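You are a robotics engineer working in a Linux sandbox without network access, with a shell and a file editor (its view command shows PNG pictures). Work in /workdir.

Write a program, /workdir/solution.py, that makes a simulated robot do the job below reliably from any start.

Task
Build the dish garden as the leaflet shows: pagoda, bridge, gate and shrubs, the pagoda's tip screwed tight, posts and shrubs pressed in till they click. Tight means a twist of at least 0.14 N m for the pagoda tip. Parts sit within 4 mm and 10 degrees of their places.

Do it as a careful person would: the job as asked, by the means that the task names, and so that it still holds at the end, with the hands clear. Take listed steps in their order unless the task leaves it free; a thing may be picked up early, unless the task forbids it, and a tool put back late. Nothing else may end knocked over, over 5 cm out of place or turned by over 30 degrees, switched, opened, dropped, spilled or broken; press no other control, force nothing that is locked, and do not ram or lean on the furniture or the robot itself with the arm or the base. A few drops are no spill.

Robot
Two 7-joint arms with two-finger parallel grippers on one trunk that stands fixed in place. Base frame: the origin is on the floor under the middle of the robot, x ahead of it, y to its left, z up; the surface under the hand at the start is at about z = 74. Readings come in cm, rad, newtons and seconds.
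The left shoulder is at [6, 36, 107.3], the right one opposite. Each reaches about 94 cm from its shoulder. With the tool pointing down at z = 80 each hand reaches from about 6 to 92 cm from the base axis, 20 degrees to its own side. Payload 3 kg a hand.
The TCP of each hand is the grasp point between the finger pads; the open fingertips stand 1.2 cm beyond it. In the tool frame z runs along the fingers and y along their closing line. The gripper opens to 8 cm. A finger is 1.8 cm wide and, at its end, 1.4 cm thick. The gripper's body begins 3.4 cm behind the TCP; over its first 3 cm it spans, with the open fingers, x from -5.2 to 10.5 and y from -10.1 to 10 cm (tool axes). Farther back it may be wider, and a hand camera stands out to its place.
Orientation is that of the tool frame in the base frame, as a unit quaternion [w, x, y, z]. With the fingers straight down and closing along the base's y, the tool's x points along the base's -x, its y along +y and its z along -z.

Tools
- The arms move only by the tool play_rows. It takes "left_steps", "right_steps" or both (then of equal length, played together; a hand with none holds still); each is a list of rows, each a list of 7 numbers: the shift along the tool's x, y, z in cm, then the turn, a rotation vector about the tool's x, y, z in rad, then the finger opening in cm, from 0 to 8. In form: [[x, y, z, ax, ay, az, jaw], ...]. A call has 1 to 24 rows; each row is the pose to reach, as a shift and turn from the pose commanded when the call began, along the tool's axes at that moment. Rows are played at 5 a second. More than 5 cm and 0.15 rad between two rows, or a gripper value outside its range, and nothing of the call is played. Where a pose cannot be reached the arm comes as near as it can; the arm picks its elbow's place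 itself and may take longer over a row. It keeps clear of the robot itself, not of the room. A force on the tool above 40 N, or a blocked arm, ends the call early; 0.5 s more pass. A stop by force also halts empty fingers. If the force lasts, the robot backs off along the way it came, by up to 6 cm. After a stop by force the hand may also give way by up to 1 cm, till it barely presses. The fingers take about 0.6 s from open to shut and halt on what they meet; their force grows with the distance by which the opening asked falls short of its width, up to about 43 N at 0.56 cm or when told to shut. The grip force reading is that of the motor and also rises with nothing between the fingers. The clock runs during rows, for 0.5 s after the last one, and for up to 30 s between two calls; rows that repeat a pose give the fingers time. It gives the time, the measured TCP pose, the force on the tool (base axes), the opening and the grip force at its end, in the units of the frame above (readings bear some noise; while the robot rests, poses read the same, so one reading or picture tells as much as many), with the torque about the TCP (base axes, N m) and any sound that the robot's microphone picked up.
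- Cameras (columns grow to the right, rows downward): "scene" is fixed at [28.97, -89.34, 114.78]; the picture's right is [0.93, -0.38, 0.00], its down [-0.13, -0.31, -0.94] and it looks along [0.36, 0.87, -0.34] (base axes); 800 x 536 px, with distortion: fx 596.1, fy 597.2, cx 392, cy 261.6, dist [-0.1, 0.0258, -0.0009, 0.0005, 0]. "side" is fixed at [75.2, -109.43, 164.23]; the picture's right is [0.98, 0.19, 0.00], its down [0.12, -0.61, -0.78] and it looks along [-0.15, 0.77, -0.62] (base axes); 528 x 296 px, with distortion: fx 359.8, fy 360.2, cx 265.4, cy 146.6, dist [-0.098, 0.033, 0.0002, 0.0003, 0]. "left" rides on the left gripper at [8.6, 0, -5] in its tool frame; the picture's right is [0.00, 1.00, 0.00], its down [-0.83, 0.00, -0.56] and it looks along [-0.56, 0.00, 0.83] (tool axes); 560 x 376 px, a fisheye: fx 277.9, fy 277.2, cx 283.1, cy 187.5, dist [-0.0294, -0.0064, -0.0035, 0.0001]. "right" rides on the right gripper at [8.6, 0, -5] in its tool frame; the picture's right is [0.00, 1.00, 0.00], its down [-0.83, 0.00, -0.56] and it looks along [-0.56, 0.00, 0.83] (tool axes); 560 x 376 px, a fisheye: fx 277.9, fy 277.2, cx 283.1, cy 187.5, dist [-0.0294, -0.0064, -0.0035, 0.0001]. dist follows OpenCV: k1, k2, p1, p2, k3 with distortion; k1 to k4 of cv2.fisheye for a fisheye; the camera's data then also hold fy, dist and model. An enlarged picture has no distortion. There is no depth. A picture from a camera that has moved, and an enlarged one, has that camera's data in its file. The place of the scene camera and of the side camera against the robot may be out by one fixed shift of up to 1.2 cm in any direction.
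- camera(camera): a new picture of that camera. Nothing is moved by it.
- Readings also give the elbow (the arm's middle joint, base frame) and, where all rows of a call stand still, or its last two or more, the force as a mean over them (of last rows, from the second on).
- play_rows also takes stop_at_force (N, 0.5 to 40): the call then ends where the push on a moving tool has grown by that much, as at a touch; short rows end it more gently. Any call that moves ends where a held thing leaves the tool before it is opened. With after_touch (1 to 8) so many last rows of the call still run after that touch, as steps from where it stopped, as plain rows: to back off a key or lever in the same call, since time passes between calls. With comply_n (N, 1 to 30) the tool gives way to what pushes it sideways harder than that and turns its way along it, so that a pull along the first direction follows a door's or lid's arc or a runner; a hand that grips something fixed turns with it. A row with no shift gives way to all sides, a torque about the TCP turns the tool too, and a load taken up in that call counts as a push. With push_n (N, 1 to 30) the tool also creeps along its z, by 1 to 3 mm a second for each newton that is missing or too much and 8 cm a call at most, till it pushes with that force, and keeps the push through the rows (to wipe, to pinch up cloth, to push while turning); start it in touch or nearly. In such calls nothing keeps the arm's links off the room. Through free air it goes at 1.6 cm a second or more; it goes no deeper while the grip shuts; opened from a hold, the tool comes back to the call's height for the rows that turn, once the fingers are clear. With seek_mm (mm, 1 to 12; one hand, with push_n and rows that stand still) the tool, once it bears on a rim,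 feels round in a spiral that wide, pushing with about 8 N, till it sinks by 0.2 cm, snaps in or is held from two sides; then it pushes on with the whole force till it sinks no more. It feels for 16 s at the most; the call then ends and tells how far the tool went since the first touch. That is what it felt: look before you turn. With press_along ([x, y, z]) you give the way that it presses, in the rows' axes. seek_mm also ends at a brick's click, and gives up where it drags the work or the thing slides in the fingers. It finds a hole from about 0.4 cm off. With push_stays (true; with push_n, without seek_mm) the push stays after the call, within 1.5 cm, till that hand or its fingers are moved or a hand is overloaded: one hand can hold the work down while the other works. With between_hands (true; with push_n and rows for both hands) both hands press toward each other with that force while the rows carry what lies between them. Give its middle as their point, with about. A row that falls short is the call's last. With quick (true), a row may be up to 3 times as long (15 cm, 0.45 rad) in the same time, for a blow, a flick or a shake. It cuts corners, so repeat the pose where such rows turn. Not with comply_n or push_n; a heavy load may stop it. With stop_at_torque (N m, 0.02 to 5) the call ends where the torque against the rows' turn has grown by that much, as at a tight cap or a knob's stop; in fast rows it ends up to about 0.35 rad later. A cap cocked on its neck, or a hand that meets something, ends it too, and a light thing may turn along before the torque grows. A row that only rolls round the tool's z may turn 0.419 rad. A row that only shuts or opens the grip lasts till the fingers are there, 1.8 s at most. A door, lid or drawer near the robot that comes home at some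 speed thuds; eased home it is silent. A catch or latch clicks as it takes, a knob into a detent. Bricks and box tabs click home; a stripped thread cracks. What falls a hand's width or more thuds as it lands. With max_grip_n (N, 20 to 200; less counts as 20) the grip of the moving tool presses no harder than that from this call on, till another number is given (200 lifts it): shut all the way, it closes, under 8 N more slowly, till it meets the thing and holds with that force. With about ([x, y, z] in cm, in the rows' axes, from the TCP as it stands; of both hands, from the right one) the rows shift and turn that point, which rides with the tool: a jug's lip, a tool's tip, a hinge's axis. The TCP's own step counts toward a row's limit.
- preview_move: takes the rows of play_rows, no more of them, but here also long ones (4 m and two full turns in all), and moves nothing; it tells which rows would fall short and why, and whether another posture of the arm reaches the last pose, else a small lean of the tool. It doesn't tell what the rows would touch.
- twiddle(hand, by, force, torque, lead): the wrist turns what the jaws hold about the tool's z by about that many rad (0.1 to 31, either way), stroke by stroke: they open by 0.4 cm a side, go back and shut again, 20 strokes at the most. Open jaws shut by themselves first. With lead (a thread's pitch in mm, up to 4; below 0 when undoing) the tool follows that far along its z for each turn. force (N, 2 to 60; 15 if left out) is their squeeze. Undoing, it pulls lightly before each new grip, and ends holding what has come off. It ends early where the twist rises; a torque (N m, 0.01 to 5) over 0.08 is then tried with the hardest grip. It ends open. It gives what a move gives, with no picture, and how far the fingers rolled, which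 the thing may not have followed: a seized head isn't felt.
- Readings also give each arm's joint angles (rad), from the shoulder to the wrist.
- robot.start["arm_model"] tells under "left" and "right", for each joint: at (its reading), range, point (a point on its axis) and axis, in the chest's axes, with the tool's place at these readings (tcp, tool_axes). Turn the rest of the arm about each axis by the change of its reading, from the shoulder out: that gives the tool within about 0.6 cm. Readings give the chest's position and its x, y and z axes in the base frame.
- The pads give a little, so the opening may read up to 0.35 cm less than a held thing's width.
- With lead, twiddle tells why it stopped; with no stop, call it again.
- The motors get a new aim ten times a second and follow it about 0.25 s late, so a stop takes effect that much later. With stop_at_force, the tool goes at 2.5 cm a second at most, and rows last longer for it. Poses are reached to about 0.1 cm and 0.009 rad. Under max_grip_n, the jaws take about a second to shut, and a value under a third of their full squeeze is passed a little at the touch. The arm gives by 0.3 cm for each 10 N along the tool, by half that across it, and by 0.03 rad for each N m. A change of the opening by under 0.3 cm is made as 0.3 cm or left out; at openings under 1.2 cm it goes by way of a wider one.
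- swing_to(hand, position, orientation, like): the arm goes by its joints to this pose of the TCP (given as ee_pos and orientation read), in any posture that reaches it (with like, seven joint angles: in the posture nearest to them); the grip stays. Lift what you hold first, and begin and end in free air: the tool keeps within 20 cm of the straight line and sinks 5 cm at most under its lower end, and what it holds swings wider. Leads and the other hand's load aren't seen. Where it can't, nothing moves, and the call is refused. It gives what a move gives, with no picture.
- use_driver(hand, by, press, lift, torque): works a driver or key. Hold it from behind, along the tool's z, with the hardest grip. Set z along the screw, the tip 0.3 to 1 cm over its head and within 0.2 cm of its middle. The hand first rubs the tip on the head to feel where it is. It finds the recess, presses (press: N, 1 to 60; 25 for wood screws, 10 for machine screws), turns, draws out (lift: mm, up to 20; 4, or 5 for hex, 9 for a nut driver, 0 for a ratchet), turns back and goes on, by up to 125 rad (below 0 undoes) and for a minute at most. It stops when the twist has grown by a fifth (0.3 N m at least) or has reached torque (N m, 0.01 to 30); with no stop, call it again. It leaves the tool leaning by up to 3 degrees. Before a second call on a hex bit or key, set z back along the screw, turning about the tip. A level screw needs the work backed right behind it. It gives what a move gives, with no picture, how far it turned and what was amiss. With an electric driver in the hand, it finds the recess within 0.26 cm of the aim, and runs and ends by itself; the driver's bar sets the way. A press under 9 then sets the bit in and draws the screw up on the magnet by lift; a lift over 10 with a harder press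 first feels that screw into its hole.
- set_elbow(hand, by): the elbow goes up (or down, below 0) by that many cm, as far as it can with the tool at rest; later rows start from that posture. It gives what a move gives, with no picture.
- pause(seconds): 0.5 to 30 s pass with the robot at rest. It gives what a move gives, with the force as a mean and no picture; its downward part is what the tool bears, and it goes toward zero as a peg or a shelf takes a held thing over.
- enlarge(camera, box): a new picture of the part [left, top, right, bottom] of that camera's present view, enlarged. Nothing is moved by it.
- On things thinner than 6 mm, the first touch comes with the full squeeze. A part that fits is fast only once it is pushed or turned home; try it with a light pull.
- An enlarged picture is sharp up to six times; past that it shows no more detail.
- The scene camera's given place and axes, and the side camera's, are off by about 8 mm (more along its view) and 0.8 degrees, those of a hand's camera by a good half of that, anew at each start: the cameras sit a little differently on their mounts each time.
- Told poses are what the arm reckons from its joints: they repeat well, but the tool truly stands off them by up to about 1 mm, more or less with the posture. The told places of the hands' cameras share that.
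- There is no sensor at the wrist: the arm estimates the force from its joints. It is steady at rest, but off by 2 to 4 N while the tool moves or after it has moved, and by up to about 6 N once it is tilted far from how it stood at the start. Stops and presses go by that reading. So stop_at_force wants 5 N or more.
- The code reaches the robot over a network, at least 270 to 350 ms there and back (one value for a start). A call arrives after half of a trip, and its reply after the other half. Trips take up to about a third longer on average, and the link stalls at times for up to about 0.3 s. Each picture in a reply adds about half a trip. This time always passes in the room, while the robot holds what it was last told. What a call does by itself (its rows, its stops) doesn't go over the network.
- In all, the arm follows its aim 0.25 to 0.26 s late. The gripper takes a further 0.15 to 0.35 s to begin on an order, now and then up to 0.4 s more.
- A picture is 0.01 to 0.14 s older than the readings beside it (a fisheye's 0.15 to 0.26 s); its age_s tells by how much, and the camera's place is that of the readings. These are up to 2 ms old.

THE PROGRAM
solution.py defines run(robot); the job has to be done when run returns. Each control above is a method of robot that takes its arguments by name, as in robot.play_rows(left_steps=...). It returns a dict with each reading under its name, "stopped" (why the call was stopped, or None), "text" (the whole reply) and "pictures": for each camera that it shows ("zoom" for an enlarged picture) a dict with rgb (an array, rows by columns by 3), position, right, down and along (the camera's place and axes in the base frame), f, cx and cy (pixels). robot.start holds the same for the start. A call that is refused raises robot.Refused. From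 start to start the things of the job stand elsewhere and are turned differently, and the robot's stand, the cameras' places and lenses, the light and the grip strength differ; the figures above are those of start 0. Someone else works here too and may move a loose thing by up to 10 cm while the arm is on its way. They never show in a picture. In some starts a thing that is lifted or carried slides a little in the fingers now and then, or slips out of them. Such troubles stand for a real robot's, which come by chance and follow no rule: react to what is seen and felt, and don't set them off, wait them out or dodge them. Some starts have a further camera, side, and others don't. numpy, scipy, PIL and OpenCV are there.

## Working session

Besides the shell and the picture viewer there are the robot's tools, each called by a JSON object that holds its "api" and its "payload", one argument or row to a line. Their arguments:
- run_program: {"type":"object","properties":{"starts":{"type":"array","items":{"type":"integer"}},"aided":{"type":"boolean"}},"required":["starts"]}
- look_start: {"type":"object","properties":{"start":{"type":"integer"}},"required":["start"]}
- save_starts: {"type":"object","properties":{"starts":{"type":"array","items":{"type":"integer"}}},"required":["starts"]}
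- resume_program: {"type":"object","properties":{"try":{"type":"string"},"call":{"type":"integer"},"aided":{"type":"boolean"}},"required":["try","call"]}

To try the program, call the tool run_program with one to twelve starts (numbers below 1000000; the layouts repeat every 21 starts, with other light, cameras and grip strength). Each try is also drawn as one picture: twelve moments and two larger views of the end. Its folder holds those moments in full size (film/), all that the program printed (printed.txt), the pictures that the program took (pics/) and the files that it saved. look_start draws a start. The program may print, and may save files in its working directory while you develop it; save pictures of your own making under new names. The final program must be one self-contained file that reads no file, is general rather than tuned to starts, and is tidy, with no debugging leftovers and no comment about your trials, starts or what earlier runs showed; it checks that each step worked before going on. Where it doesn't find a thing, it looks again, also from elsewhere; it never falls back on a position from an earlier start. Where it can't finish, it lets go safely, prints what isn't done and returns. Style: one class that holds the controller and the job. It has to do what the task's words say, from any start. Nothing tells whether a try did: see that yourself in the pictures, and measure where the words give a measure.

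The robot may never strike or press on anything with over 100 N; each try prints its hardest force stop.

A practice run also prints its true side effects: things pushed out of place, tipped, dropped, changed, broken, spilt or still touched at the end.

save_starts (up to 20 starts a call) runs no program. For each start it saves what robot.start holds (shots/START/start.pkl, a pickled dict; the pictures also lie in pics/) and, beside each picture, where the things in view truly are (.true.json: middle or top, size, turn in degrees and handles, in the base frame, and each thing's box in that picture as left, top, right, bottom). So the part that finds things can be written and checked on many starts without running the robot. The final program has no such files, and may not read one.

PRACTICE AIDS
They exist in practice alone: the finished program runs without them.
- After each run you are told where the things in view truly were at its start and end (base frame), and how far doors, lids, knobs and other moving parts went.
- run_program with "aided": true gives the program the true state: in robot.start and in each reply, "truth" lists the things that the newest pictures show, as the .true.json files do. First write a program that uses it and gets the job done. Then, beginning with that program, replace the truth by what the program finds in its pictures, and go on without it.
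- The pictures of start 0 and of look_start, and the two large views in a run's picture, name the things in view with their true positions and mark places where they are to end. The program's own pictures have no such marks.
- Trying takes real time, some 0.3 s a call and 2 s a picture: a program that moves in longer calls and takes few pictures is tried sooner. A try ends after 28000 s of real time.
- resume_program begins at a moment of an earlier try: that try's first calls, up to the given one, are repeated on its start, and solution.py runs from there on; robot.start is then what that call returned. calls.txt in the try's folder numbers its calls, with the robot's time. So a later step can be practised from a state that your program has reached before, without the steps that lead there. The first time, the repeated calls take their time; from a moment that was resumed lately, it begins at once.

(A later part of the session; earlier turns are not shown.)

```bash
cd /workdir && sed -n 520,1016p p7_job.py
```

```text
        slid += [hand.T @ hand.caught @ shift(x) for x in (-2, -1.5, -1, -0.5, 0.5, 1, 1.5, 2) if not kind.round]
        slid += [T @ pose(kind.shape.middle) @ turn(X, 180) @ pose(-kind.shape.middle)] * kind.long
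        if kind.round:
            slid += [pose(hand.T[:3, 3], T[:3, :3] @ np.radians([a, b, 0])) @ pose(-hand.T[:3, 3]) @ T
                     for a, b in itertools.product(range(-24, 25, 8), repeat=2)]
        found = best_fit(views, kind.shape, near, (0.2, 0.12, 0.2, sway, 4, sway), 0.3, axes)
        shows = [evidence([view], kind.shape, found) for view in views]
        if min(shows) < 0.12 or evidence(views, kind.shape, found) < (0.42 if kind.round else 0.3):
            far = best_fit(views, kind.shape, slid, (0.25, 0.12, 0.25, sway, 5, sway), 0.3, axes)
            if evidence(views, kind.shape, far) > max(0.25, evidence(views, kind.shape, found) + 0.1):
                found = far
        shown = evidence(views, kind.shape, found) > 0.12
        if shown:
            hand.load.T = nearest_alike(kind, found, T) if kind.round else found
            hand.grasp = inv(hand.T) @ hand.load.T
        return shown

    # ----------------------------------------------------------------------------- planning

    def seatings(self, hand, thing, step, grips):
        """For each grip, the cost of seating the part with it and the goal pose that is best for it."""
        goals = alike(thing.kind, self.aim(step))
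        poses = [Q @ grip.pose for grip in grips for Q in goals]
        widths = np.repeat([grip.width for grip in grips], len(goals))
        blind = (poses @ hand.mount)[:, 2, 3] < goals[0][2, 3] + step.entry
        cost = (self.rate(hand, poses, widths, thing, step.entry + 1.5) + 1.2 * blind).reshape(len(grips), -1)
        return np.where([grip.firm for grip in grips], cost.min(1), np.inf), [goals[k] for k in cost.argmin(1)]

    def free_spots(self, thing, count):
        spots = np.array([shift(x, y, TABLE) for x in range(38, 80, 3) for y in range(-45, 46, 3)])
        room = clearance(spots, [box(0, 0, 2, 2)], self.obstacles(thing)[1:], 13)
        between = (thing.T[:2, 3] + self.dish[:2, 3]) / 2
        score = np.where(room > thing.kind.radius + 1.5,
                         0.6 * room - 0.1 * np.linalg.norm(spots[:, :2, 3] - between, axis=1), -np.inf)
        chosen = []
        for k in np.argsort(-score):
            if np.isfinite(score[k]) and len(chosen) < count and all(gap(spots[k], S) > 9 for S in chosen):
                chosen.append(spots[k])
        return chosen

    def resting_places(self, thing, step):
        """Places on the table for a change of grip, each with the cost of finishing the step from there."""
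        rest = resting(thing.kind, thing.kind.rests[0])
        places = [S @ turn(Z, yaw) for S in self.free_spots(thing, 8) for yaw in range(0, 360, 30)]
        grips, onward = firm_grips(thing.kind, rest, 0.0), np.full(len(places), 12.0)
        for hand in self.hands:
            cost = self.seatings(hand, thing, step, grips)[0] + [grip.cost for grip in grips]
            for k in np.argsort(cost)[:6]:
                if np.isfinite(cost[k]) and places:
                    poses = [S @ rest @ grips[k].pose for S in places]
                    onward = np.minimum(onward, cost[k] + self.rate(hand, poses, grips[k].width, thing, 5))
        return places, onward

    def plan_seat(self, thing, step, hand, grips, cost):
        onward, goals = self.seatings(hand, thing, step, grips)
        k = np.argmin(cost + onward)
        yield SimpleNamespace(cost=cost[k] + onward[k], hand=hand, grip=grips[k], then="seat", T=goals[k] @ grips[k].pose)

    def plan_rest(self, thing, step, hand, grips, cost):
        places, onward = self.resting_places(thing, step)
        for k in np.argsort(cost)[:10] if places else ():
            poses, tidy = set_down_poses(thing.kind, grips[k])
            for P in poses:
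                total = (2 + thing.moves + cost[k] + (onward if tidy else 12 + onward / 10)
                         + self.rate(hand, [S @ P for S in places], grips[k].width, thing, 5))
                yield SimpleNamespace(cost=total.min(), hand=hand, grip=grips[k], then="rest", T=places[total.argmin()] @ P)

    def plan_hand_over(self, thing, step, hand, grips, cost):
        taker, takes, pairs = self.other(hand), firm_grips(thing.kind, UPRIGHT, -9.0), []
        onward = np.minimum(self.seatings(taker, thing, step, takes)[0], 5) + [take.cost for take in takes]
        poses, widths = np.array([take.pose for take in takes]), np.array([take.width for take in takes])
        for grip, start in zip(grips, cost):
            own = boxes_at(grip.pose, body_boxes() + finger_boxes(grip.width) + finger_boxes(grip.width + 1))
            for width in np.unique(widths) if grip.firm else ():
                index = np.flatnonzero(widths == width)
                room = np.minimum(clearance(poses[index], body_boxes(), own, 3) / 3,
                                  2 * clearance(poses[index], finger_boxes(width) + finger_boxes(width + 1.2), own, 0.5))
                pairs += [(start + onward[k] + 3 * (1 - r), grip, takes[k]) for k, r in zip(index, room) if r > 0.2]
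        spots = [(x, y, z) for x, y, z in ((46, 0, 92), (52, 0, 100), (44, 0, 104))]
        for start, grip, take in sorted(pairs, key=lambda pair: pair[0])[:8]:
            places = meeting_poses(*(grip.pose, take.pose)[::hand.side], spots)
            total = 3 + thing.moves + start + sum(self.rate(h, [T @ g.pose for T in places], g.width, thing, 2)
                                                  for h, g in ((hand, grip), (taker, take)))
            yield SimpleNamespace(cost=total.min(), hand=hand, grip=grip, then="hand over", take=take,
                                  T=places[total.argmin()] @ grip.pose)

    def drag_ways(self, thing):
        """The shifts that a part is free to make along its floor, each with a cost for how it then lies."""
        kind, middle, level = thing.kind, centre(thing.kind, thing.T), lowest(thing.kind, thing.T)
        walls = [b for b in self.obstacles(thing) if box_top(*b) > level + 0.4]
        least, grips = min(0.2, clearance([thing.T], kind.boxes, walls)[0]) - 0.1, firm_grips(kind, thing.T, level)
        for heading, length in itertools.product(range(0, 360, 8), (2, 3, 5, 8, 12, 17, 23)):
            way = turn(Z, heading)[:3, 0] * length
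            room = clearance([moved(thing.T, way * share) for share in np.arange(1, length + 1) / length], kind.boxes, walls)
            if room.min() > least and self.floors(middle + way, 1.5) == self.floors(middle, 0.0):
                poses, widths = [moved(thing.T @ grip.pose, way) for grip in grips], [grip.width for grip in grips]
                hold = min([8] + [self.rate(hand, poses, widths, thing, 5).min() for hand in self.hands if grips])
                yield way, hold - room[-1] + 0.03 * length + 0.1 * way[0] / length

    def plan_drag(self, thing):
        """Plans to slide a part that the jaws can't get hold of to where they can."""
        top = np.r_[centre(thing.kind, thing.T)[:2], carry(thing.T, thing.kind.hull)[:, 2].max()]
        poses = [pressing(top, spin, tilt) for spin in range(-180, 180, 20) for tilt in (0, 20, -20, -40)]
        for (way, score), hand in itertools.product(sorted(self.drag_ways(thing), key=lambda w: w[1])[:12], self.hands):
            along = [moved(P, way * share) for share in (0, 1 / 3, 2 / 3, 1) for P in poses]
            cost = self.rate(hand, along, 0.0, thing, 4).reshape(4, -1).mean(0) + [2 + 2 * P[2, 2] for P in poses]
            P = poses[cost.argmin()]
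            yield SimpleNamespace(cost=18 - 8 * thing.fumbles + score + cost.min(), hand=hand,
                                  grip=make_grip(inv(thing.T) @ P, 0.0), then="drag", T=moved(P, way))

    def usable(self, hand, thing, grips):
        """The hand, those of the grips that it can take on the part, and their costs."""
        cost = self.rate(hand, [thing.T @ g.approach for g in grips], [g.width for g in grips], thing, 5) if grips else []
        index = np.flatnonzero(np.isfinite(cost))
        return hand, [grips[k] for k in index], np.array([cost[k] + grips[k].cost for k in index])

    def starts(self, thing):
        """The hand that holds a part, or those that can take it firmly, each with its grips and their costs."""
        for hand in self.hands:
            if hand.load is thing:
                return [(hand, [make_grip(inv(hand.grasp), hand.width, firm=hand.firm)], np.zeros(1))]
        kind = thing.kind
        grips = firm_grips(kind, thing.T, lowest(kind, thing.T)) if thing.sure > 0.5 or not kind.leafy else []
        grips += leaning_grips(grips) if kind.long else []
        return [start for start in (self.usable(hand, thing, grips) for hand in self.hands) if start[1]]

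    def rough_start(self, hand, thing):
        """A start with rough grips: they are drawn by chance, and the best ones are varied to find better."""
        grips, cost, others = [], [], self.obstacles(thing)
        for count in range(9):
            if grips and count > 1:
                poses = np.array([thing.T @ grips[k].approach @ pose(*self.chance.normal(size=(2, 3)) * [[0.25], [0.06]])
                                  for k in self.chance.choice(np.argsort(cost)[:12], 300)])
            else:
                poses = chance_poses(thing.kind, thing.T, self.chance)
            more = [grip for grip in rough_grips(thing.kind, thing.T, hand.arm, poses)
                    if clearance([thing.T @ grip.approach], [box(1.8, grip.width, -1.4, 1.1)], others)[0] > 0]
            _, more, costs = self.usable(hand, thing, more)
            grips, cost = grips + more, np.r_[cost, costs]
        return hand, grips, cost

    def plan(self, thing, step):
        """The best way on with a part: how to hold it, and whether to seat it, lay it down, hand it over or drag it."""
        starts, plans = self.starts(thing), [SimpleNamespace(cost=np.inf)]
        for planner, least in ((self.plan_seat, 0), (self.plan_rest, 2.5), (self.plan_hand_over, 6)):
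            if cheapest(plans).cost > least:
                plans += [plan for start in starts for plan in planner(thing, step, *start)]
        held = any(hand.load for hand in self.hands)
        if cheapest(plans).cost > 9 and not held:
            starts = [self.rough_start(hand, thing) for hand in self.hands]
            plans += [plan for start in starts if start[1] for plan in self.plan_rest(thing, step, *start)]
        if cheapest(plans).cost > 15 - 8 * thing.fumbles and not held:
            plans += self.plan_drag(thing)
        return cheapest(plans)

    # ----------------------------------------------------------------------------- handling

    def opening(self, T, width, thing):
        """How far the jaws can open round a part at the tool pose T."""
        obstacles = self.obstacles(thing)[1:]
        return min(8.0, next((width + more for more in (2.0, 1.5, 1.1)
                              if clearance([T], finger_boxes(width + more), obstacles)[0] > 0.1), width + 0.7))

    def pick(self, hand, thing, grip):
        kind, planned = thing.kind, thing.T @ grip.approach
        jaw = self.opening(planned, grip.width, thing)
        above = moved(planned, Z * 5)
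        self.travel(hand, above, line(above, planned), jaw)
        if not self.confirm(hand, thing):
            self.lose(thing, "is no longer where it was")
        P = nearest_alike(kind, thing.T, planned @ inv(grip.approach)) @ grip.approach
        if gap(P, planned) > 0.3 and self.rate(hand, [P], grip.width, thing, 5)[0] > 4:
            raise Setback(f"the {thing.name} needs another grip")
        self.go(hand, moved(P, Z * 4), jaw=self.opening(P, grip.width, thing))
        if self.approach(hand, P) and self.close_on(hand, thing, grip):
            self.back_off(hand)
            self.measure_held(hand, [self.zoom(hand, centre(kind, thing.T), kind.radius + 1, thing)])
        else:
            self.back_off(hand)
            self.shunned.append((hand.name, planned))
            thing.fumbles += 1
            self.lose(thing, "was not caught", fell=True)

    def close_on(self, hand, thing, grip):
        """Shut the jaws on a part. Returns whether they hold it as meant; if not, they open again."""
        jaw, slack = hand.jaw, 1.1 if thing.kind.leafy else 0.3
        self.set_jaw(hand, 0.0, max_grip_n=thing.kind.squeeze)
        if hand.width < 0.3 or (grip.firm and abs(hand.width - grip.width) > slack):
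            self.set_jaw(hand, jaw)
            return False
        hand.load, hand.firm, hand.grasp = thing, grip.firm, inv(hand.T) @ thing.T @ grip.approach @ inv(grip.pose)
        hand.caught = hand.grasp = shift(y=-(hand.grasp @ grip.pose)[1, 3]) @ hand.grasp
        thing.fumbles = 0
        return True

    def drag(self, hand, thing, P, end):
        """Press on a part with shut fingers at P, and slide it along to end."""
        above, way = moved(P, Z * 4), (end - P)[:3, 3]
        self.travel(hand, above, line(above, P), 0.0)
        self.approach(hand, moved(P, Z * 0.1))
        start = hand.T
        self.play(hand, [moved(start, way * share) for share in np.linspace(-0.2, 1, 24).clip(0)], push_n=7,
                  press_along=(-start[2, :3]).tolist())
        thing.T, thing.fell, thing.fumbles = moved(thing.T, (hand.T - start)[:3, 3] * [1, 1, 0]), True, 0
        self.back_off(hand)
        self.shunned.append((hand.name, end))
        if not self.confirm(hand, thing):
            self.lose(thing, "did not follow the fingers")

    def hand_over(self, giver, P, take):
        taker, thing, back = self.other(giver), giver.load, shift(z=-7)
        self.travel(giver, P, line(P, P @ back))
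        P = thing.T @ take.pose
        self.travel(taker, P @ back, line(P @ back, P), take.width + 1.2)
        point, radius = centre(thing.kind, thing.T), thing.kind.radius + 1
        self.measure_held(giver, [self.zoom(hand, point, radius, thing) for hand in self.hands])
        P = thing.T @ take.pose
        self.go(taker, P @ shift(z=-5))
        if not (self.approach(taker, P) and self.close_on(taker, thing, take)):
            self.go(taker, taker.T @ back, 1.5)
            self.shunned.append((giver.name, giver.T))
            raise Setback(f"the {thing.name} was not handed over")
        giver.load, thing.moves = None, thing.moves + 1
        self.set_jaw(giver, giver.width + 1.0)
        self.go(giver, giver.T @ back, 1.0)
        self.measure_held(taker, [self.zoom(taker, point, radius, thing)])

    def release(self, hand):
        thing, hand.load = hand.load, None
        self.set_jaw(hand, self.opening(hand.T, hand.width, thing))
        self.back_off(hand)

    def lay_down(self, hand, P):
        thing, above = hand.load, moved(P, Z * 4)
        self.travel(hand, above, line(above, P))
        self.approach(hand, moved(P, Z * 0.8))
        self.go(hand, moved(P, -Z * 0.3), 0.08, stop_at_force=5)
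        self.release(hand)
        thing.T = moved(thing.T, Z * (TABLE - lowest(thing.kind, thing.T)))
        thing.moves += 1
        if not self.confirm(hand, thing) or thing.sure <= thing.kind.proof:
            self.lose(thing, "may not lie as it was put down", fell=True)

    def line_up(self, hand, step, aside):
        """Bring the held part just over the mouth of its seat, or aside of it. Returns the tool pose that seats it."""
        thing = hand.load
        for _ in range(3):
            if not self.measure_held(hand, self.close_views(hand, step, thing, thing.T)):
                hand.firm = False
                raise Setback(f"the {thing.name} does not show clearly in the fingers")
            P = nearest_alike(thing.kind, self.aim(step) @ shift(*aside), thing.T) @ inv(hand.grasp)
            off = np.linalg.norm((P - hand.T)[:2, 3]) + twist(P, hand.T) / 15
            if off > 1 and not np.isfinite(self.rate(hand, [P], hand.width, thing, step.entry + 1.5)[0]):
                raise Setback(f"the {thing.name} has turned in the fingers")
            self.settle(hand, moved(P, Z * (step.entry + 0.5)))
            if off < 0.4:
                break
        return P

    def lower(self, hand, P, entry):
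        """Go down to P, slowly at the mouth and at the end, till the way is barred. Returns the height left.

        The force reading is rough, so a stop counts only if it comes twice at one height.
        """
        heights = np.r_[np.arange(entry + 0.4, max(entry - 2.0, 0.6), -0.12), np.arange(entry - 2.0, 0.6, -0.4),
                        np.arange(0.6, -0.75, -0.08)]
        left = np.inf
        for force in (5, 5.5, 6.5, 8, 9, 11, 13, 15):
            rows = [moved(P, Z * h) for h in heights if P[2, 3] + h < hand.T[2, 3]]
            free = self.play(hand, rows, stop_at_force=force)
            left, before = hand.T[2, 3] - P[2, 3], left
            if free or (before - left < 0.15 and left < entry + 0.25):
                break
        return left

    def seek(self, hand, P, entry, home):
        """Feel round for the way in and follow it, as long as that gets the part deeper. Returns the height left."""
        left = hand.T[2, 3] - P[2, 3]
        for _ in range(3):
            self.play(hand, [hand.T] * 3, push_n=8, seek_mm=2.5, press_along=(-hand.T[2, :3]).tolist())
            left, before = hand.T[2, 3] - P[2, 3], left
            if before - left > 5:
                left = self.lower(hand, moved(hand.T, -Z * left), entry)
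            if left < home or before - left < 0.7:
                break
        return left

    def press(self, hand):
        """Push straight down, harder each time, till there is a click. The arm gives more along the tool than across."""
        for depth in (0.45, 0.68, 0.9, 1.1, 1.3):
            if self.clicked:
                break
            give = -depth * (Z + hand.T[2, 2] * hand.T[:3, 2])
            ramp = np.r_[np.linspace(0.2, 1, 11), 1, 1, 1, 0.7, 0.35, 0, 0]
            self.play(hand, [moved(hand.T, give * share) for share in ramp], stop_at_force=37)
        return self.clicked

    def seat(self, hand, step, P):
        """Put the held part into its place. A long part would turn in the fingers if it felt its way in."""
        thing, above = hand.load, moved(P, Z * (step.entry + 1.5))
        self.travel(hand, above, line(above, P))
        self.park(self.other(hand), [P, above], thing.kind, thing.T)
        long = thing.kind.long
        for count, aside in enumerate(((0, 0), (0, 0), (0.14, 0), (-0.14, 0), (0, 0.09), (0, -0.09))):
            P, self.clicked = self.line_up(hand, step, aside), False
            left, home = self.lower(hand, P, step.entry), step.entry / 2 if long else 0.55
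            if left > max(home, 0 if count else step.entry - 2.2) and (count > 4 or not long):
                left = self.seek(hand, P, step.entry, home)
            if -0.5 < left < home:
                step.clicked = step.clicks and self.press(hand)
                step.thing, step.hand = thing, hand
                self.release(hand)
                return
            self.rise(hand, step.entry + 1.0 - left)
        self.shunned.append((hand.name, P))
        step.misses += 1
        hand.firm = step.misses % 2 == 1
        raise Setback(f"the {thing.name} does not go in")

    def inspect(self, hand, step, thing):
        """The pose in which the cameras show a part on or just over its seat, or None."""
        kind = thing.kind
        views, goal = self.close_views(hand, step, thing, self.goal(step)), self.goal(step)
        tipped = [goal @ shift(x) @ turn(Y, a * np.sign(x)) @ shift(-x) for x in (-2.3, 2.3) for a in (7, 15)]
        T = best_fit(views, kind.shape, [goal] + tipped * kind.long, (0.3, 0.3, 0.3, 4, 4, 4), 0.3)
        if max(filled(view, kind, T) for view in views) > 0.2 and evidence(views, kind.shape, T) > 0.16:
            return T
        return goal if step.clicked and min(filled(view, kind, goal) for view in views) > 0.7 else None

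    def sits(self, step, T):
        kind, goal = KINDS[step.name], self.goal(step)
        off = centre(kind, T) - centre(kind, goal)
        return np.linalg.norm(off[:2]) < 0.35 and -0.5 < off[2] < 0.3 and twist(T, nearest_alike(kind, goal, T)) < 7

    def check(self, hand, step):
        """Look, from other sides if need be, whether the step's part sits; one that does not is loose again."""
        thing, seen = step.thing, None
        for spin in (None, 0, -70, 50):
            point = centre(thing.kind, self.goal(step))
            if spin is not None:
                if not any(self.watch(hand, point, hand.side * spin, 15, distance) for distance in (22, 28, 34)):
                    continue
                self.park(self.other(hand), [hand.T], thing.kind, self.goal(step))
            T = self.inspect(hand, step, thing)
            if T is not None and self.sits(step, T):
                thing.T = flat(*T[:2, 3], self.goal(step)[2, 3], yaw_of(T)) if step.name == "deck" else self.goal(step)
                return
            seen = seen if T is None else T
        step.thing = None
        if seen is None:
            self.lose(thing, "is not in its place", fell=True)
        thing.T = seen
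        raise Setback(f"the {thing.name} does not sit well")

    def reach_down(self, thing, height, jaw):
        """Bring the better hand straight over a seated part. Returns it and the tool pose at that height on the part."""
        spins = [tool_at(carry(thing.T, Z * height), spin) for spin in range(-90, 91, 15)]
        costs = {hand.name: ndimage.maximum_filter1d(self.rate(hand, spins, jaw, thing, 4), 5) for hand in self.hands}
        hand = min(self.hands, key=lambda h: costs[h.name].min())
        P = spins[costs[hand.name].argmin()]
        self.park(self.other(hand), [P, moved(P, Z * 4)], thing.kind, thing.T)
        self.travel(hand, moved(P, Z * 4), line(moved(P, Z * 4), P), jaw)
        return hand, P

    def push_home(self, step):
        """Press a part that stands in its socket from above, with shut fingers."""
        hand, P = self.reach_down(step.thing, step.thing.kind.hull[:, 2].max() + 1.2, 0.0)
        self.settle(hand, moved(P, Z * 2))
        self.clicked = False
        self.lower(hand, P, 1.5)
        step.clicked = self.press(hand)
        self.back_off(hand)
        return hand

    def tighten(self, step):
        """Take the tip from straight above and screw it down."""
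        thing = step.thing
        hand, P = self.reach_down(thing, 1.4, 4.5)
        view = self.zoom(hand, centre(thing.kind, thing.T), 4, thing)
        T, share = fit([view], thing.kind.shape, thing.T, (0.3, 0.3, 0.02, 3, 3, 1), 0.3)
        P = moved(P, (T - thing.T)[:3, 3] * (share > 0.5))
        self.settle(hand, moved(P, Z * 2))
        self.approach(hand, P)
        for _ in range(4):
            self.read(self.call("twiddle", hand=hand.name, by=25, force=15, torque=0.19, lead=1.0))
            tight = "rose to the torque" in self.reply["text"]
            if tight:
                break
        self.set_jaw(hand, 4.5)
        self.back_off(hand)
        if not tight:
            raise Setback("the tip does not get tight")
        return hand

    # ------------------------------------------------------------------------------ the job

    def review(self):
        """Have the bridge looked at again: it only lies in its place, and a jolt can lift it."""
        for step in self.steps:
            step.done &= step.name not in ("deck", "railing")

    def recover(self, step):
        """Look for the missing parts; one that was lost right over its seat may have dropped into it."""
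        goal = self.goal(step)
        for thing in self.loose(step.name):
            if thing.T is None and thing.last is not None and np.linalg.norm((thing.last - goal[:3, 3])[:2]) < 1.5:
                if not step.tried_seat:
                    step.thing, step.hand, step.tried_seat, thing.T = thing, self.hands[int(goal[1, 3] < 0)], True, goal
                    return
        if self.rack is not None and any(thing.T is None for name, _ in RACK_PLACES for thing in self.loose(name)):
            self.find_rack_parts()
        self.find_parts()
        self.searched = True

    def finish(self, step):
        """Make sure that a part sits, and make it fast if it is to be."""
        self.check(step.hand, step)
        if step.name == "tip":
            self.check(self.tighten(step), step)
        for _ in range(2):
            if step.clicks and not step.clicked:
                self.check(self.push_home(step), step)
        step.done = True
        if step.clicks and all(other.done for other in self.steps if other.clicks):
            self.review()

    def advance(self, step):
        """One more move toward the end of a step."""
        held = [hand.load for hand in self.hands if hand.load]
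        if not self.surveyed:
            return self.survey()
        if step.thing:
            return self.finish(step)
        if held and held[0].name != step.name:
            return self.put_down()
        if not held and not (self.searched and any(thing.T is not None for thing in self.loose(step.name))):
            self.recover(step)
            if step.thing:
                return
        things = held or [thing for thing in self.loose(step.name) if thing.T is not None]
        plans = [(self.plan(thing, step), thing) for thing in things]
        plan, thing = min(plans, key=lambda p: p[0].cost, default=(None, None))
        if plan is None or not np.isfinite(plan.cost):
            self.surveyed, self.searched = bool(plans), False
            for thing in things or self.loose():
                thing.sure, thing.fell = 0.0, True
            raise Setback(f"the {step.name} can't be " + ("reached" if plans else "found"))
        hand, lift = plan.hand, Z * (step.entry + 1.5)
        work = [moved(thing.T @ plan.grip.approach, Z * z) for z in (0, 6)] * (not held) + [plan.T]
        if plan.then == "seat":
            self.park(self.other(hand), work + [moved(plan.T, lift)], thing.kind, moved(self.goal(step), lift))
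        for T in work * (plan.then != "seat"):
            self.make_room(hand, T)
        if plan.then == "drag":
            self.drag(hand, thing, work[0], plan.T)
        elif not held:
            self.pick(hand, thing, plan.grip)
        elif plan.then == "seat":
            self.seat(hand, step, plan.T)
        elif plan.then == "rest":
            self.lay_down(hand, plan.T)
        else:
            self.hand_over(hand, plan.T, plan.take)

    def put_down(self):
        """Lay whatever is held on a free spot of the table."""
        for hand in self.hands:
            if hand.load:
                step = next(step for step in self.steps if step.name == hand.load.name)
                plans = self.plan_rest(hand.load, step, *self.starts(hand.load)[0])
                self.lay_down(hand, cheapest(plans).T)

    def clear_hands(self):
        self.put_down()
        for hand in self.hands:
            self.withdraw(hand)

    def attempt(self, action, *arguments):
        try:
            action(*arguments)
            return True
        except Setback as setback:
            print(f"Trying again: {setback}.")
            return False

    def build(self):
        while (step := next((step for step in self.steps if not step.done), None)) and step.tries < 30:
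            step.tries += 1
            self.attempt(self.advance, step)
        any(self.attempt(self.clear_hands) for _ in range(3))
        left = [step.name if not step.done else f"the click of a {step.name}" for step in self.steps
                if not step.done or step.clicks > step.clicked]
        print("Not done: " + ", ".join(left) if left else "The dish garden is built.")


def run(robot):
    Gardener(robot).build()
```

```bash
cd /workdir && cat p5_kinds.py && grep -n "deck" -A14 p2_shapes.py | head -80
```

```text
# ------------------------------------------------------------------------------------ parts

def make_kind(shapes, colours, boxes, turns, holds=(), rests=(), leans=(), rough=(), step=0.1, squeeze=25):
    """What is known of a kind of part.

    colours: one for each solid; turns: its symmetry about z;
    rests: the turns in which it can lie, the first being the one in which it is laid down;
    leans: turns, roughly, in which it may lean on something after a fall;
    holds: where the jaws can take it, each as a closing axis, a width and a point.
    """
    corners = [np.unique([end for edge in edges for end in edge[:2]], axis=0)
               for edges, solids in [*shapes, *rough] if solids]
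    shape, hull = model(shapes, step, rough), np.concatenate(corners)
    paint = list(zip(itertools.cycle(colours.split()), corners))
    colour = max((np.ptp(points, axis=0).prod(), c) for c, points in paint if c != "stone" or not holds)[1]
    cloud = np.random.default_rng(0).uniform(hull.min(0), hull.max(0), (4000, 3))
    core = cloud[np.any([(cloud @ s[:, :3].T < s[:, 3] - 0.08).all(1) for s in shape.solids], 0)]
    return SimpleNamespace(shape=shape, hull=hull, core=core, paint=paint, colour=colour, boxes=boxes, turns=turns,
                           round=turns > 4, long=turns == 2, holds=holds, rests=rests, leans=leans, squeeze=squeeze,
                           proof=0.6 if turns > 4 else 0.72, radius=shape.radius, leafy=bool(rough))


UPRIGHT, ON_SIDE, ON_FLANK, UPSIDE_DOWN = np.eye(4), turn(Y, 90), turn(X, 90), turn(Y, 180)
ROLLED = [turn(X, a) for a in (20, 45, 70, 110, 135, 160)]
PROPPED = [turn(Y, 20) @ rest for rest in (UPRIGHT, ON_FLANK, UPSIDE_DOWN)]


def storey_kind(width, height):
    return make_kind(storey_shapes(width, 0, height), "red", [box(width, width, 0, height)], 4,
                     [(Y, width, Z * 1.3), (Y, width, Z * 0.5), (Z, height, Z * height / 2)],
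                     [UPRIGHT, ON_SIDE, UPSIDE_DOWN], ROLLED)


def roof_kind(width, ridge, height):
    return make_kind(roof_shapes(width, ridge, height), "dark", [box(width, width, 0, 0.9), box(ridge, ridge, 0, height)],
                     4, [(Y, width, Z * 1.0), (Z, height, Z * height / 2)], [UPRIGHT, ON_SIDE, UPSIDE_DOWN], ROLLED)


def shrub_kind(colour):
    holds = [(Y, 4.5, Z * 3.1), (Y, 1.2, Z * 0.2), *((turn(X, a)[:3, 1], 4.5, Z * 3.1) for a in (30, -30))]
    return make_kind(shrub_shapes(), "brass dark " + colour,
                     [box(0, 0, 3.1, 3.1, margin=1.9), box(0, 0, -0.7, 1.5, margin=0.5)], 24, holds,
                     [ON_SIDE, turn(Y, 101), turn(Y, 112), UPSIDE_DOWN], rough=crown_shapes())


KINDS = {
    "plinth": make_kind(plinth_shapes(), "stone red", [box(4.8, 4.8, 0, 1.4), box(3.6, 3.6, 1.4, 3.4)], 4,
                        [(Y, 3.6, Z * 3.5), (Y, 4.8, Z * 0.7), (Z, 3.4, Z * 1.7)],
                        [UPRIGHT, turn(Y, 106.7), ON_SIDE, UPSIDE_DOWN], ROLLED),
    "large roof": roof_kind(5.8, 3.6, 2.1),
    "large storey": storey_kind(3.1, 1.8),
    "medium roof": roof_kind(4.7, 2.8, 1.9),
    "small storey": storey_kind(2.3, 1.6),
    "small roof": roof_kind(3.6, 2.0, 1.7),
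    "tip": make_kind(tip_shapes(), "brass", [box(2.0, 2.0, 0, 1.3), box(1.2, 1.2, 1.3, 3.6)], 12,
                     [(Y, 2.1, Z * 1.3), (Y, 2.1, Z * 1.6)], [ON_SIDE, UPRIGHT, turn(Y, 104)]),
    "deck": make_kind(deck_shapes(), "wood", [box(10, 5, 0, 1.5), box(6, 5, 0, 2.4)], 2,
                      [(Y, 5.0, (x, 0, 1.6)) for x in (0, 2, -2)] + [(Z, 2.3, (x, 0, 1.2)) for x in (1.5, -1.5)],
                      [UPRIGHT, ON_FLANK, UPSIDE_DOWN], ROLLED + PROPPED),
    "railing": make_kind(railing_shapes(), "red", [box(8.1, 0.5, 1.6, 4.0), box(4.6, 0.5, 0, 1.6)], 2,
                         [(Y, 0.5, (x, 0, 3.2)) for x in (0, 1.8, -1.8)] + [(Z, 4.1, (x, 0, 2.0)) for x in (1.2, -1.2)],
                         [UPRIGHT, ON_FLANK, UPSIDE_DOWN], ROLLED + PROPPED),
    "red shrub": shrub_kind("crimson"),
    "green shrub": shrub_kind("leaf"),
    "post": make_kind(post_shapes(), "brass dark red brass", [box(1.5, 1.5, 0, 6.63), box(0.6, 0.6, -1.2, 7.73)], 24,
                      [(Y, 1.5, Z * 4.9), (Y, 1.5, Z * 5.8), (Y, 1.5, Z * 1.6)], [ON_SIDE],
                      [turn(Y, a) for a in (0, 30, 50, 72, 108, 130)], squeeze=200),
    "lintel": make_kind(lintel_shapes(), "dark", [box(10.4, 2.0, 0, 1.4)], 2,
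                        [(axis, width, (x, 0, 0.7)) for axis, width in ((Y, 2.0), (Z, 1.4)) for x in (0, 2.2, -2.2)],
                        [UPRIGHT, ON_FLANK], PROPPED),
}
RACK_PLACES = ([("railing", shift(x, -0.65, 2.0)) for x in (5.5, -5.5)]
               + [("post", shift(x, -7.65, 1.95)) for x in (2, -4)])
DISH = make_kind(dish_shapes(), "stone",
                 [box(30, 20, 0, LAWN), box(0.74, 0.74, LAWN, 15.34, *ROD), box(0.5, 0.5, 15, ROD_TOP, *ROD),
                  *(box(0.6, 20, 0, 3.56, x) for x in (-14.6, 14.6)), *(box(30, 0.6, 0, 3.56, y=y) for y in (-9.6, 9.6)),
                  *(box(1.9, 6.15, LAWN, LAWN + 0.65, BRIDGE[0] + x, BRIDGE[1]) for x in (-4.65, 4.65))], 1, step=0.2)
DISH.paint = [("lawn", oblong(28.6, 18.6, LAWN)), ("pond", oblong(4.0, 11.0, LAWN + 0.01, -1.0, -3.7))]
LAWN_BORDER = model([drawn(oblong(28.5, 18.5, LAWN + 0.15))], 0.4)
RACK = make_kind(rack_shapes(), "wood", [box(21.05, 20.4, 0, 1.95), *(box(4.6, 1.3, 0, 3.0, x, -0.65) for x in (5.5, -5.5))],
                 1, step=0.4)
RACK.paint += [(colour, carry(T, points)) for name, T in RACK_PLACES for colour, points in KINDS[name].paint
               if colour == "red"]
LEAFLET = make_kind(leaflet_shapes(), "stone", boxes_at(LEAFLET_FACE, [box(42.2, 30.2, -0.3, 0, y=15.1, margin=0.2)])
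                    + [box(42.2, 10, 0, 12, y=13), box(300, 10, 0, 80, y=24)], 1, step=0.8)
TILTS = (0, 15, -15, 28, -28, 37, -42, -48, -53)


def leaflet_steps():
    """Each step: the part, its seat in the dish's frame, and from how far above it is threaded on."""
    stack = (("plinth", 3.3), ("large roof", 6.7), ("large storey", 8.8), ("medium roof", 10.6),
             ("small storey", 12.5), ("small roof", 14.1), ("tip", 16.0))
    steps = [(name, shift(*ROD, z), ROD_TOP - z) for name, z in stack]
    steps.append(("deck", shift(*BRIDGE, LAWN), 0.65))
    steps += [("railing", shift(BRIDGE[0], BRIDGE[1] + y, LAWN + 0.9), 1.5) for y in (1.7, -1.7)]
    steps += [(name, shift(*spot, LAWN - 0.05), 1.2)
              for name, spot in zip(("red shrub", "green shrub", "green shrub"), SHRUB_SOCKETS)]
    steps += [("post", shift(*spot, LAWN - 0.05), 1.2) for spot in POST_SOCKETS]
    steps.append(("lintel", flat(*np.mean(POST_SOCKETS, 0), LAWN + 6.58, 90), 1.1))
    return [SimpleNamespace(name=name, seat=seat, entry=entry, thing=None, hand=None, done=False, tries=0, misses=0,
                            tried_seat=False, clicks=name.endswith(("shrub", "post")), clicked=False)
            for name, seat, entry in steps]


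def likely_rests(kind, fallen):
    return [*kind.rests, *kind.leans] if fallen else kind.rests[:1 + kind.round]


def alike(kind, T):
    """The poses that look the same as T."""
    return [T @ turn(Z, a) for a in range(0, 360, 360 // kind.turns)]


def nearest_alike(kind, T, near):
    """The pose that looks the same as T and is turned most like near."""
    if kind.round:
        return pose(T[:3, 3]) @ swing(near[:3, 2], T[:3, 2]) @ pose(-near[:3, 3]) @ near
    return min(alike(kind, T), key=lambda A: twist(A, near))


def unrolled(kind, T):
    """For a round part that is not upright, the like pose whose y axis is level."""
    if not kind.round or abs(T[2, 2]) > 0.95:
        return T
    return flat(*T[:3, 3], np.degrees(np.arctan2(T[1, 2], T[0, 2]))) @ turn(Y, angle(Z, T[:3, 2]))


def lowest(kind, T):
    return carry(T, kind.hull)[:, 2].min()


def centre(kind, T):
    return carry(T, kind.shape.middle)


def resting(kind, rest):
    """The part as it lies in the given way, with its middle over the origin."""
    return pose(-np.r_[centre(kind, rest)[:2], lowest(kind, rest)]) @ rest


def fingertip_drop(P, width):
    """How far the open fingertips reach below the TCP."""
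    return 0.9 * np.abs(P[..., 2, 0]) + (width / 2 + 2.1) * np.abs(P[..., 2, 1]) - 1.2 * np.minimum(P[..., 2, 2], 0)


def pressing(point, spin, tilt):
    """The tool pose in which the shut fingertips rest on a level face at the point."""
    P = tool_at(point, spin, tilt)
    return moved(P, np.r_[-1.2 * P[:2, 2], fingertip_drop(P, 0.0)])


def make_grip(pose, width, cost=0.0, firm=True, approach=None):
    """The tool's pose in a part's frame before and after the jaws shut. Only a firm grip serves to seat the part."""
    return SimpleNamespace(approach=pose if approach is None else approach, pose=pose, width=width, cost=cost, firm=firm)


def between_pads(kind, P):
    x, _, z = carry(inv(P), kind.core).T
    return ((np.abs(x) < 0.8) & (np.abs(z) < 1.1)).sum() > 5


def grips_across(kind, T, floor, closing, width, point, cost):
    """Grips that close along one line on a part at T, from both sides and with every tilt."""
    grips = []
    for side, tilt in itertools.product((-1, 1), TILTS):
        P = pose(point)
        across = unit(np.cross(side * closing, -Z))
        P[:3, :3] = np.c_[across, side * closing, np.cross(across, side * closing)] @ turn(Y, -tilt)[:3, :3]
        P[2, 3] = max(P[2, 3], floor + 0.1 + fingertip_drop(P, width))
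        grips.append(make_grip(inv(T) @ P, width, cost + 0.005 * abs(tilt)))
    poses = [grip.pose for grip in grips]
    fingers = clearance(poses, finger_boxes(width + 0.5), kind.boxes, 0.2)
    return [g for g, a, b in zip(grips, fingers, clearance(poses, body_boxes(), kind.boxes, 0.3))
            if a > 0 and b > 0.1 and between_pads(kind, g.pose)]


def firm_grips(kind, T, floor):
    """The ways in which the jaws can take a part at T by its holds."""
    upright = abs(T[2, 2]) > 0.95
    spins = [turn(Z, a) for a in range(0, 180, 360 // kind.turns)] if upright or not kind.round else [UPRIGHT]
    grips = []
    for (index, (axis, width, point)), spin in itertools.product(enumerate(kind.holds), spins):
        closing = (T @ spin)[:3, :3] @ axis
        if abs(closing[2]) < 0.45 and (axis[2] < 1 or spin is spins[0]):
            grips += grips_across(kind, T, floor, closing, width, carry(T @ spin, point), 0.15 * min(index, 2))
    for grip in grips:
        crown_hides_peg = kind.leafy and grip.pose[2, :3] @ (0.86, 0, -0.5) > 0.7
        grip.cost += 3 * crown_hides_peg
    return grips


def leaning_grips(grips):
    """The grips with the tool leaning across a long part, which tips over to it: they reach a little farther."""
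    return [make_grip(g.pose, g.width, g.cost + 3, approach=turn(X, a) @ g.pose) for g in grips for a in (7, -7)]


def chance_poses(kind, T, chance, count=100000):
    """Tool poses of every slant whose fingers, or just their tips, are round a part at T."""
    slants = np.c_[chance.uniform(-np.pi, np.pi, count), chance.triangular(-0.5, 0, 0.5, count),
                   chance.uniform(-0.8, 1.05, count)]
    poses = np.tile(np.eye(4), (count, 1, 1))
    poses[:, :3, :3] = Rotation.from_euler("ZXY", slants).as_matrix() @ DOWN[:3, :3]
    spots = kind.core.mean(0) + (chance.choice(kind.core, count) - kind.core.mean(0)) * chance.random((count, 1))
    poses[:, :3, 3] = carry(T, spots) - poses[:, :3, 2] * chance.random((count, 1))
    return poses


def rough_grips(kind, T, arm, poses):
    """Those of the tool poses that can pinch a part at T, as grips; they serve to move it to a better place."""
    poses[:, 2, 3] = np.maximum(poses[:, 2, 3], lowest(kind, T) + 0.1 + fingertip_drop(poses, 5.0))
    grips = []
    for P in inv(T) @ poses[within_reach(arm, poses)][:4000]:
        x, y, z = points = carry(inv(P), kind.core).T
        padded, swept = y[(np.abs(x) < 0.75) & (np.abs(z) < 0.9)], y[(np.abs(x) < 1.3) & (z < 1.6)]
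        if len(padded) > 20 and z.min() > -3.2 and np.abs(swept).max() < 3.3:
            wedge, width = np.ptp(swept) - np.ptp(padded), np.ceil(4 * np.abs(swept).max() + 0.8) / 2
            cost = 3 + width / 3 + 4 * wedge + 4 * abs(T[2] @ P[:, 1]) + np.linalg.norm(points.mean(1))
            if wedge < 0.45:
                grips.append(make_grip(P @ shift(y=(padded.min() + padded.max()) / 2), width, cost, False, P))
    return grips


def set_down_poses(kind, grip):
    """The tool poses that lay a held part down at the origin, and whether it will then lie as it should.

    It may lean a little and tip into place.
    """
    poses = []
    for R in alike(kind, resting(kind, kind.rests[0])):
        P = R @ grip.pose
        tilt = np.degrees(np.arctan2(-P[2, 0], -P[2, 2]))
        if abs(P[2, 1]) < (0.14 if grip.firm else 0.5) and -78 < tilt < 62 and all(angle(P[:3, 2], other[:3, 2]) > 8 for other in poses):
            poses.append(P @ turn(Y, np.clip(tilt - np.clip(tilt, -45, 32), -25, 25)))
    return [moved(P, -Z * min(lowest(kind, P @ inv(grip.pose)), P[2, 3] - fingertip_drop(P, grip.width) - 0.1))
            for P in poses[:2] or [tool_at((0, 0, 0), 0, tilt) for tilt in (0, -30)]], bool(poses)


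def meeting_poses(give, take, spots):
    """Poses of a part in mid-air in which its grips give and take come from the left and the right."""
    T = swing(give[:3, 2] - take[:3, 2], -Y) @ pose(-(give + take)[:3, 3] / 2)
    return [flat(*spot, yaw) @ turn(Y, roll) @ T for spot in spots for yaw in (0, 25, -25) for roll in range(0, 360, 24)]


95:def deck_shapes():
96-    def top(x):
97-        return 2.4 - 1.32 * (x / 5) ** 2
98-    side = np.array([[-5, 0, 0], [5, 0, 0], *([x, 0, top(x)] for x in np.linspace(5, -5, 15))])
99-    span = np.linspace(-2.385, 2.385, 7)
100-    ends = [drawn([[x, -2.5, 0], [x, 2.5, 0], [x, 2.5, 1.08], [x, -2.5, 1.08]], X * np.sign(x)) for x in (-5, 5)]
101-    slots = [drawn([[x, y - 0.28, top(x)] for x in span] + [[x, y + 0.28, top(x)] for x in span[::-1]])
102-             for y in (-1.7, 1.7)]
103-    return [loft([side + [0, y, 0] for y in (2.5, -2.5)], round_=True), *ends, *slots]
104-
105-
106-def railing_shapes():
107-    def arch(x):
108-        return 3.92 - 0.56 * (x / 3.9) ** 2
109-    def rail(radius, points):
```

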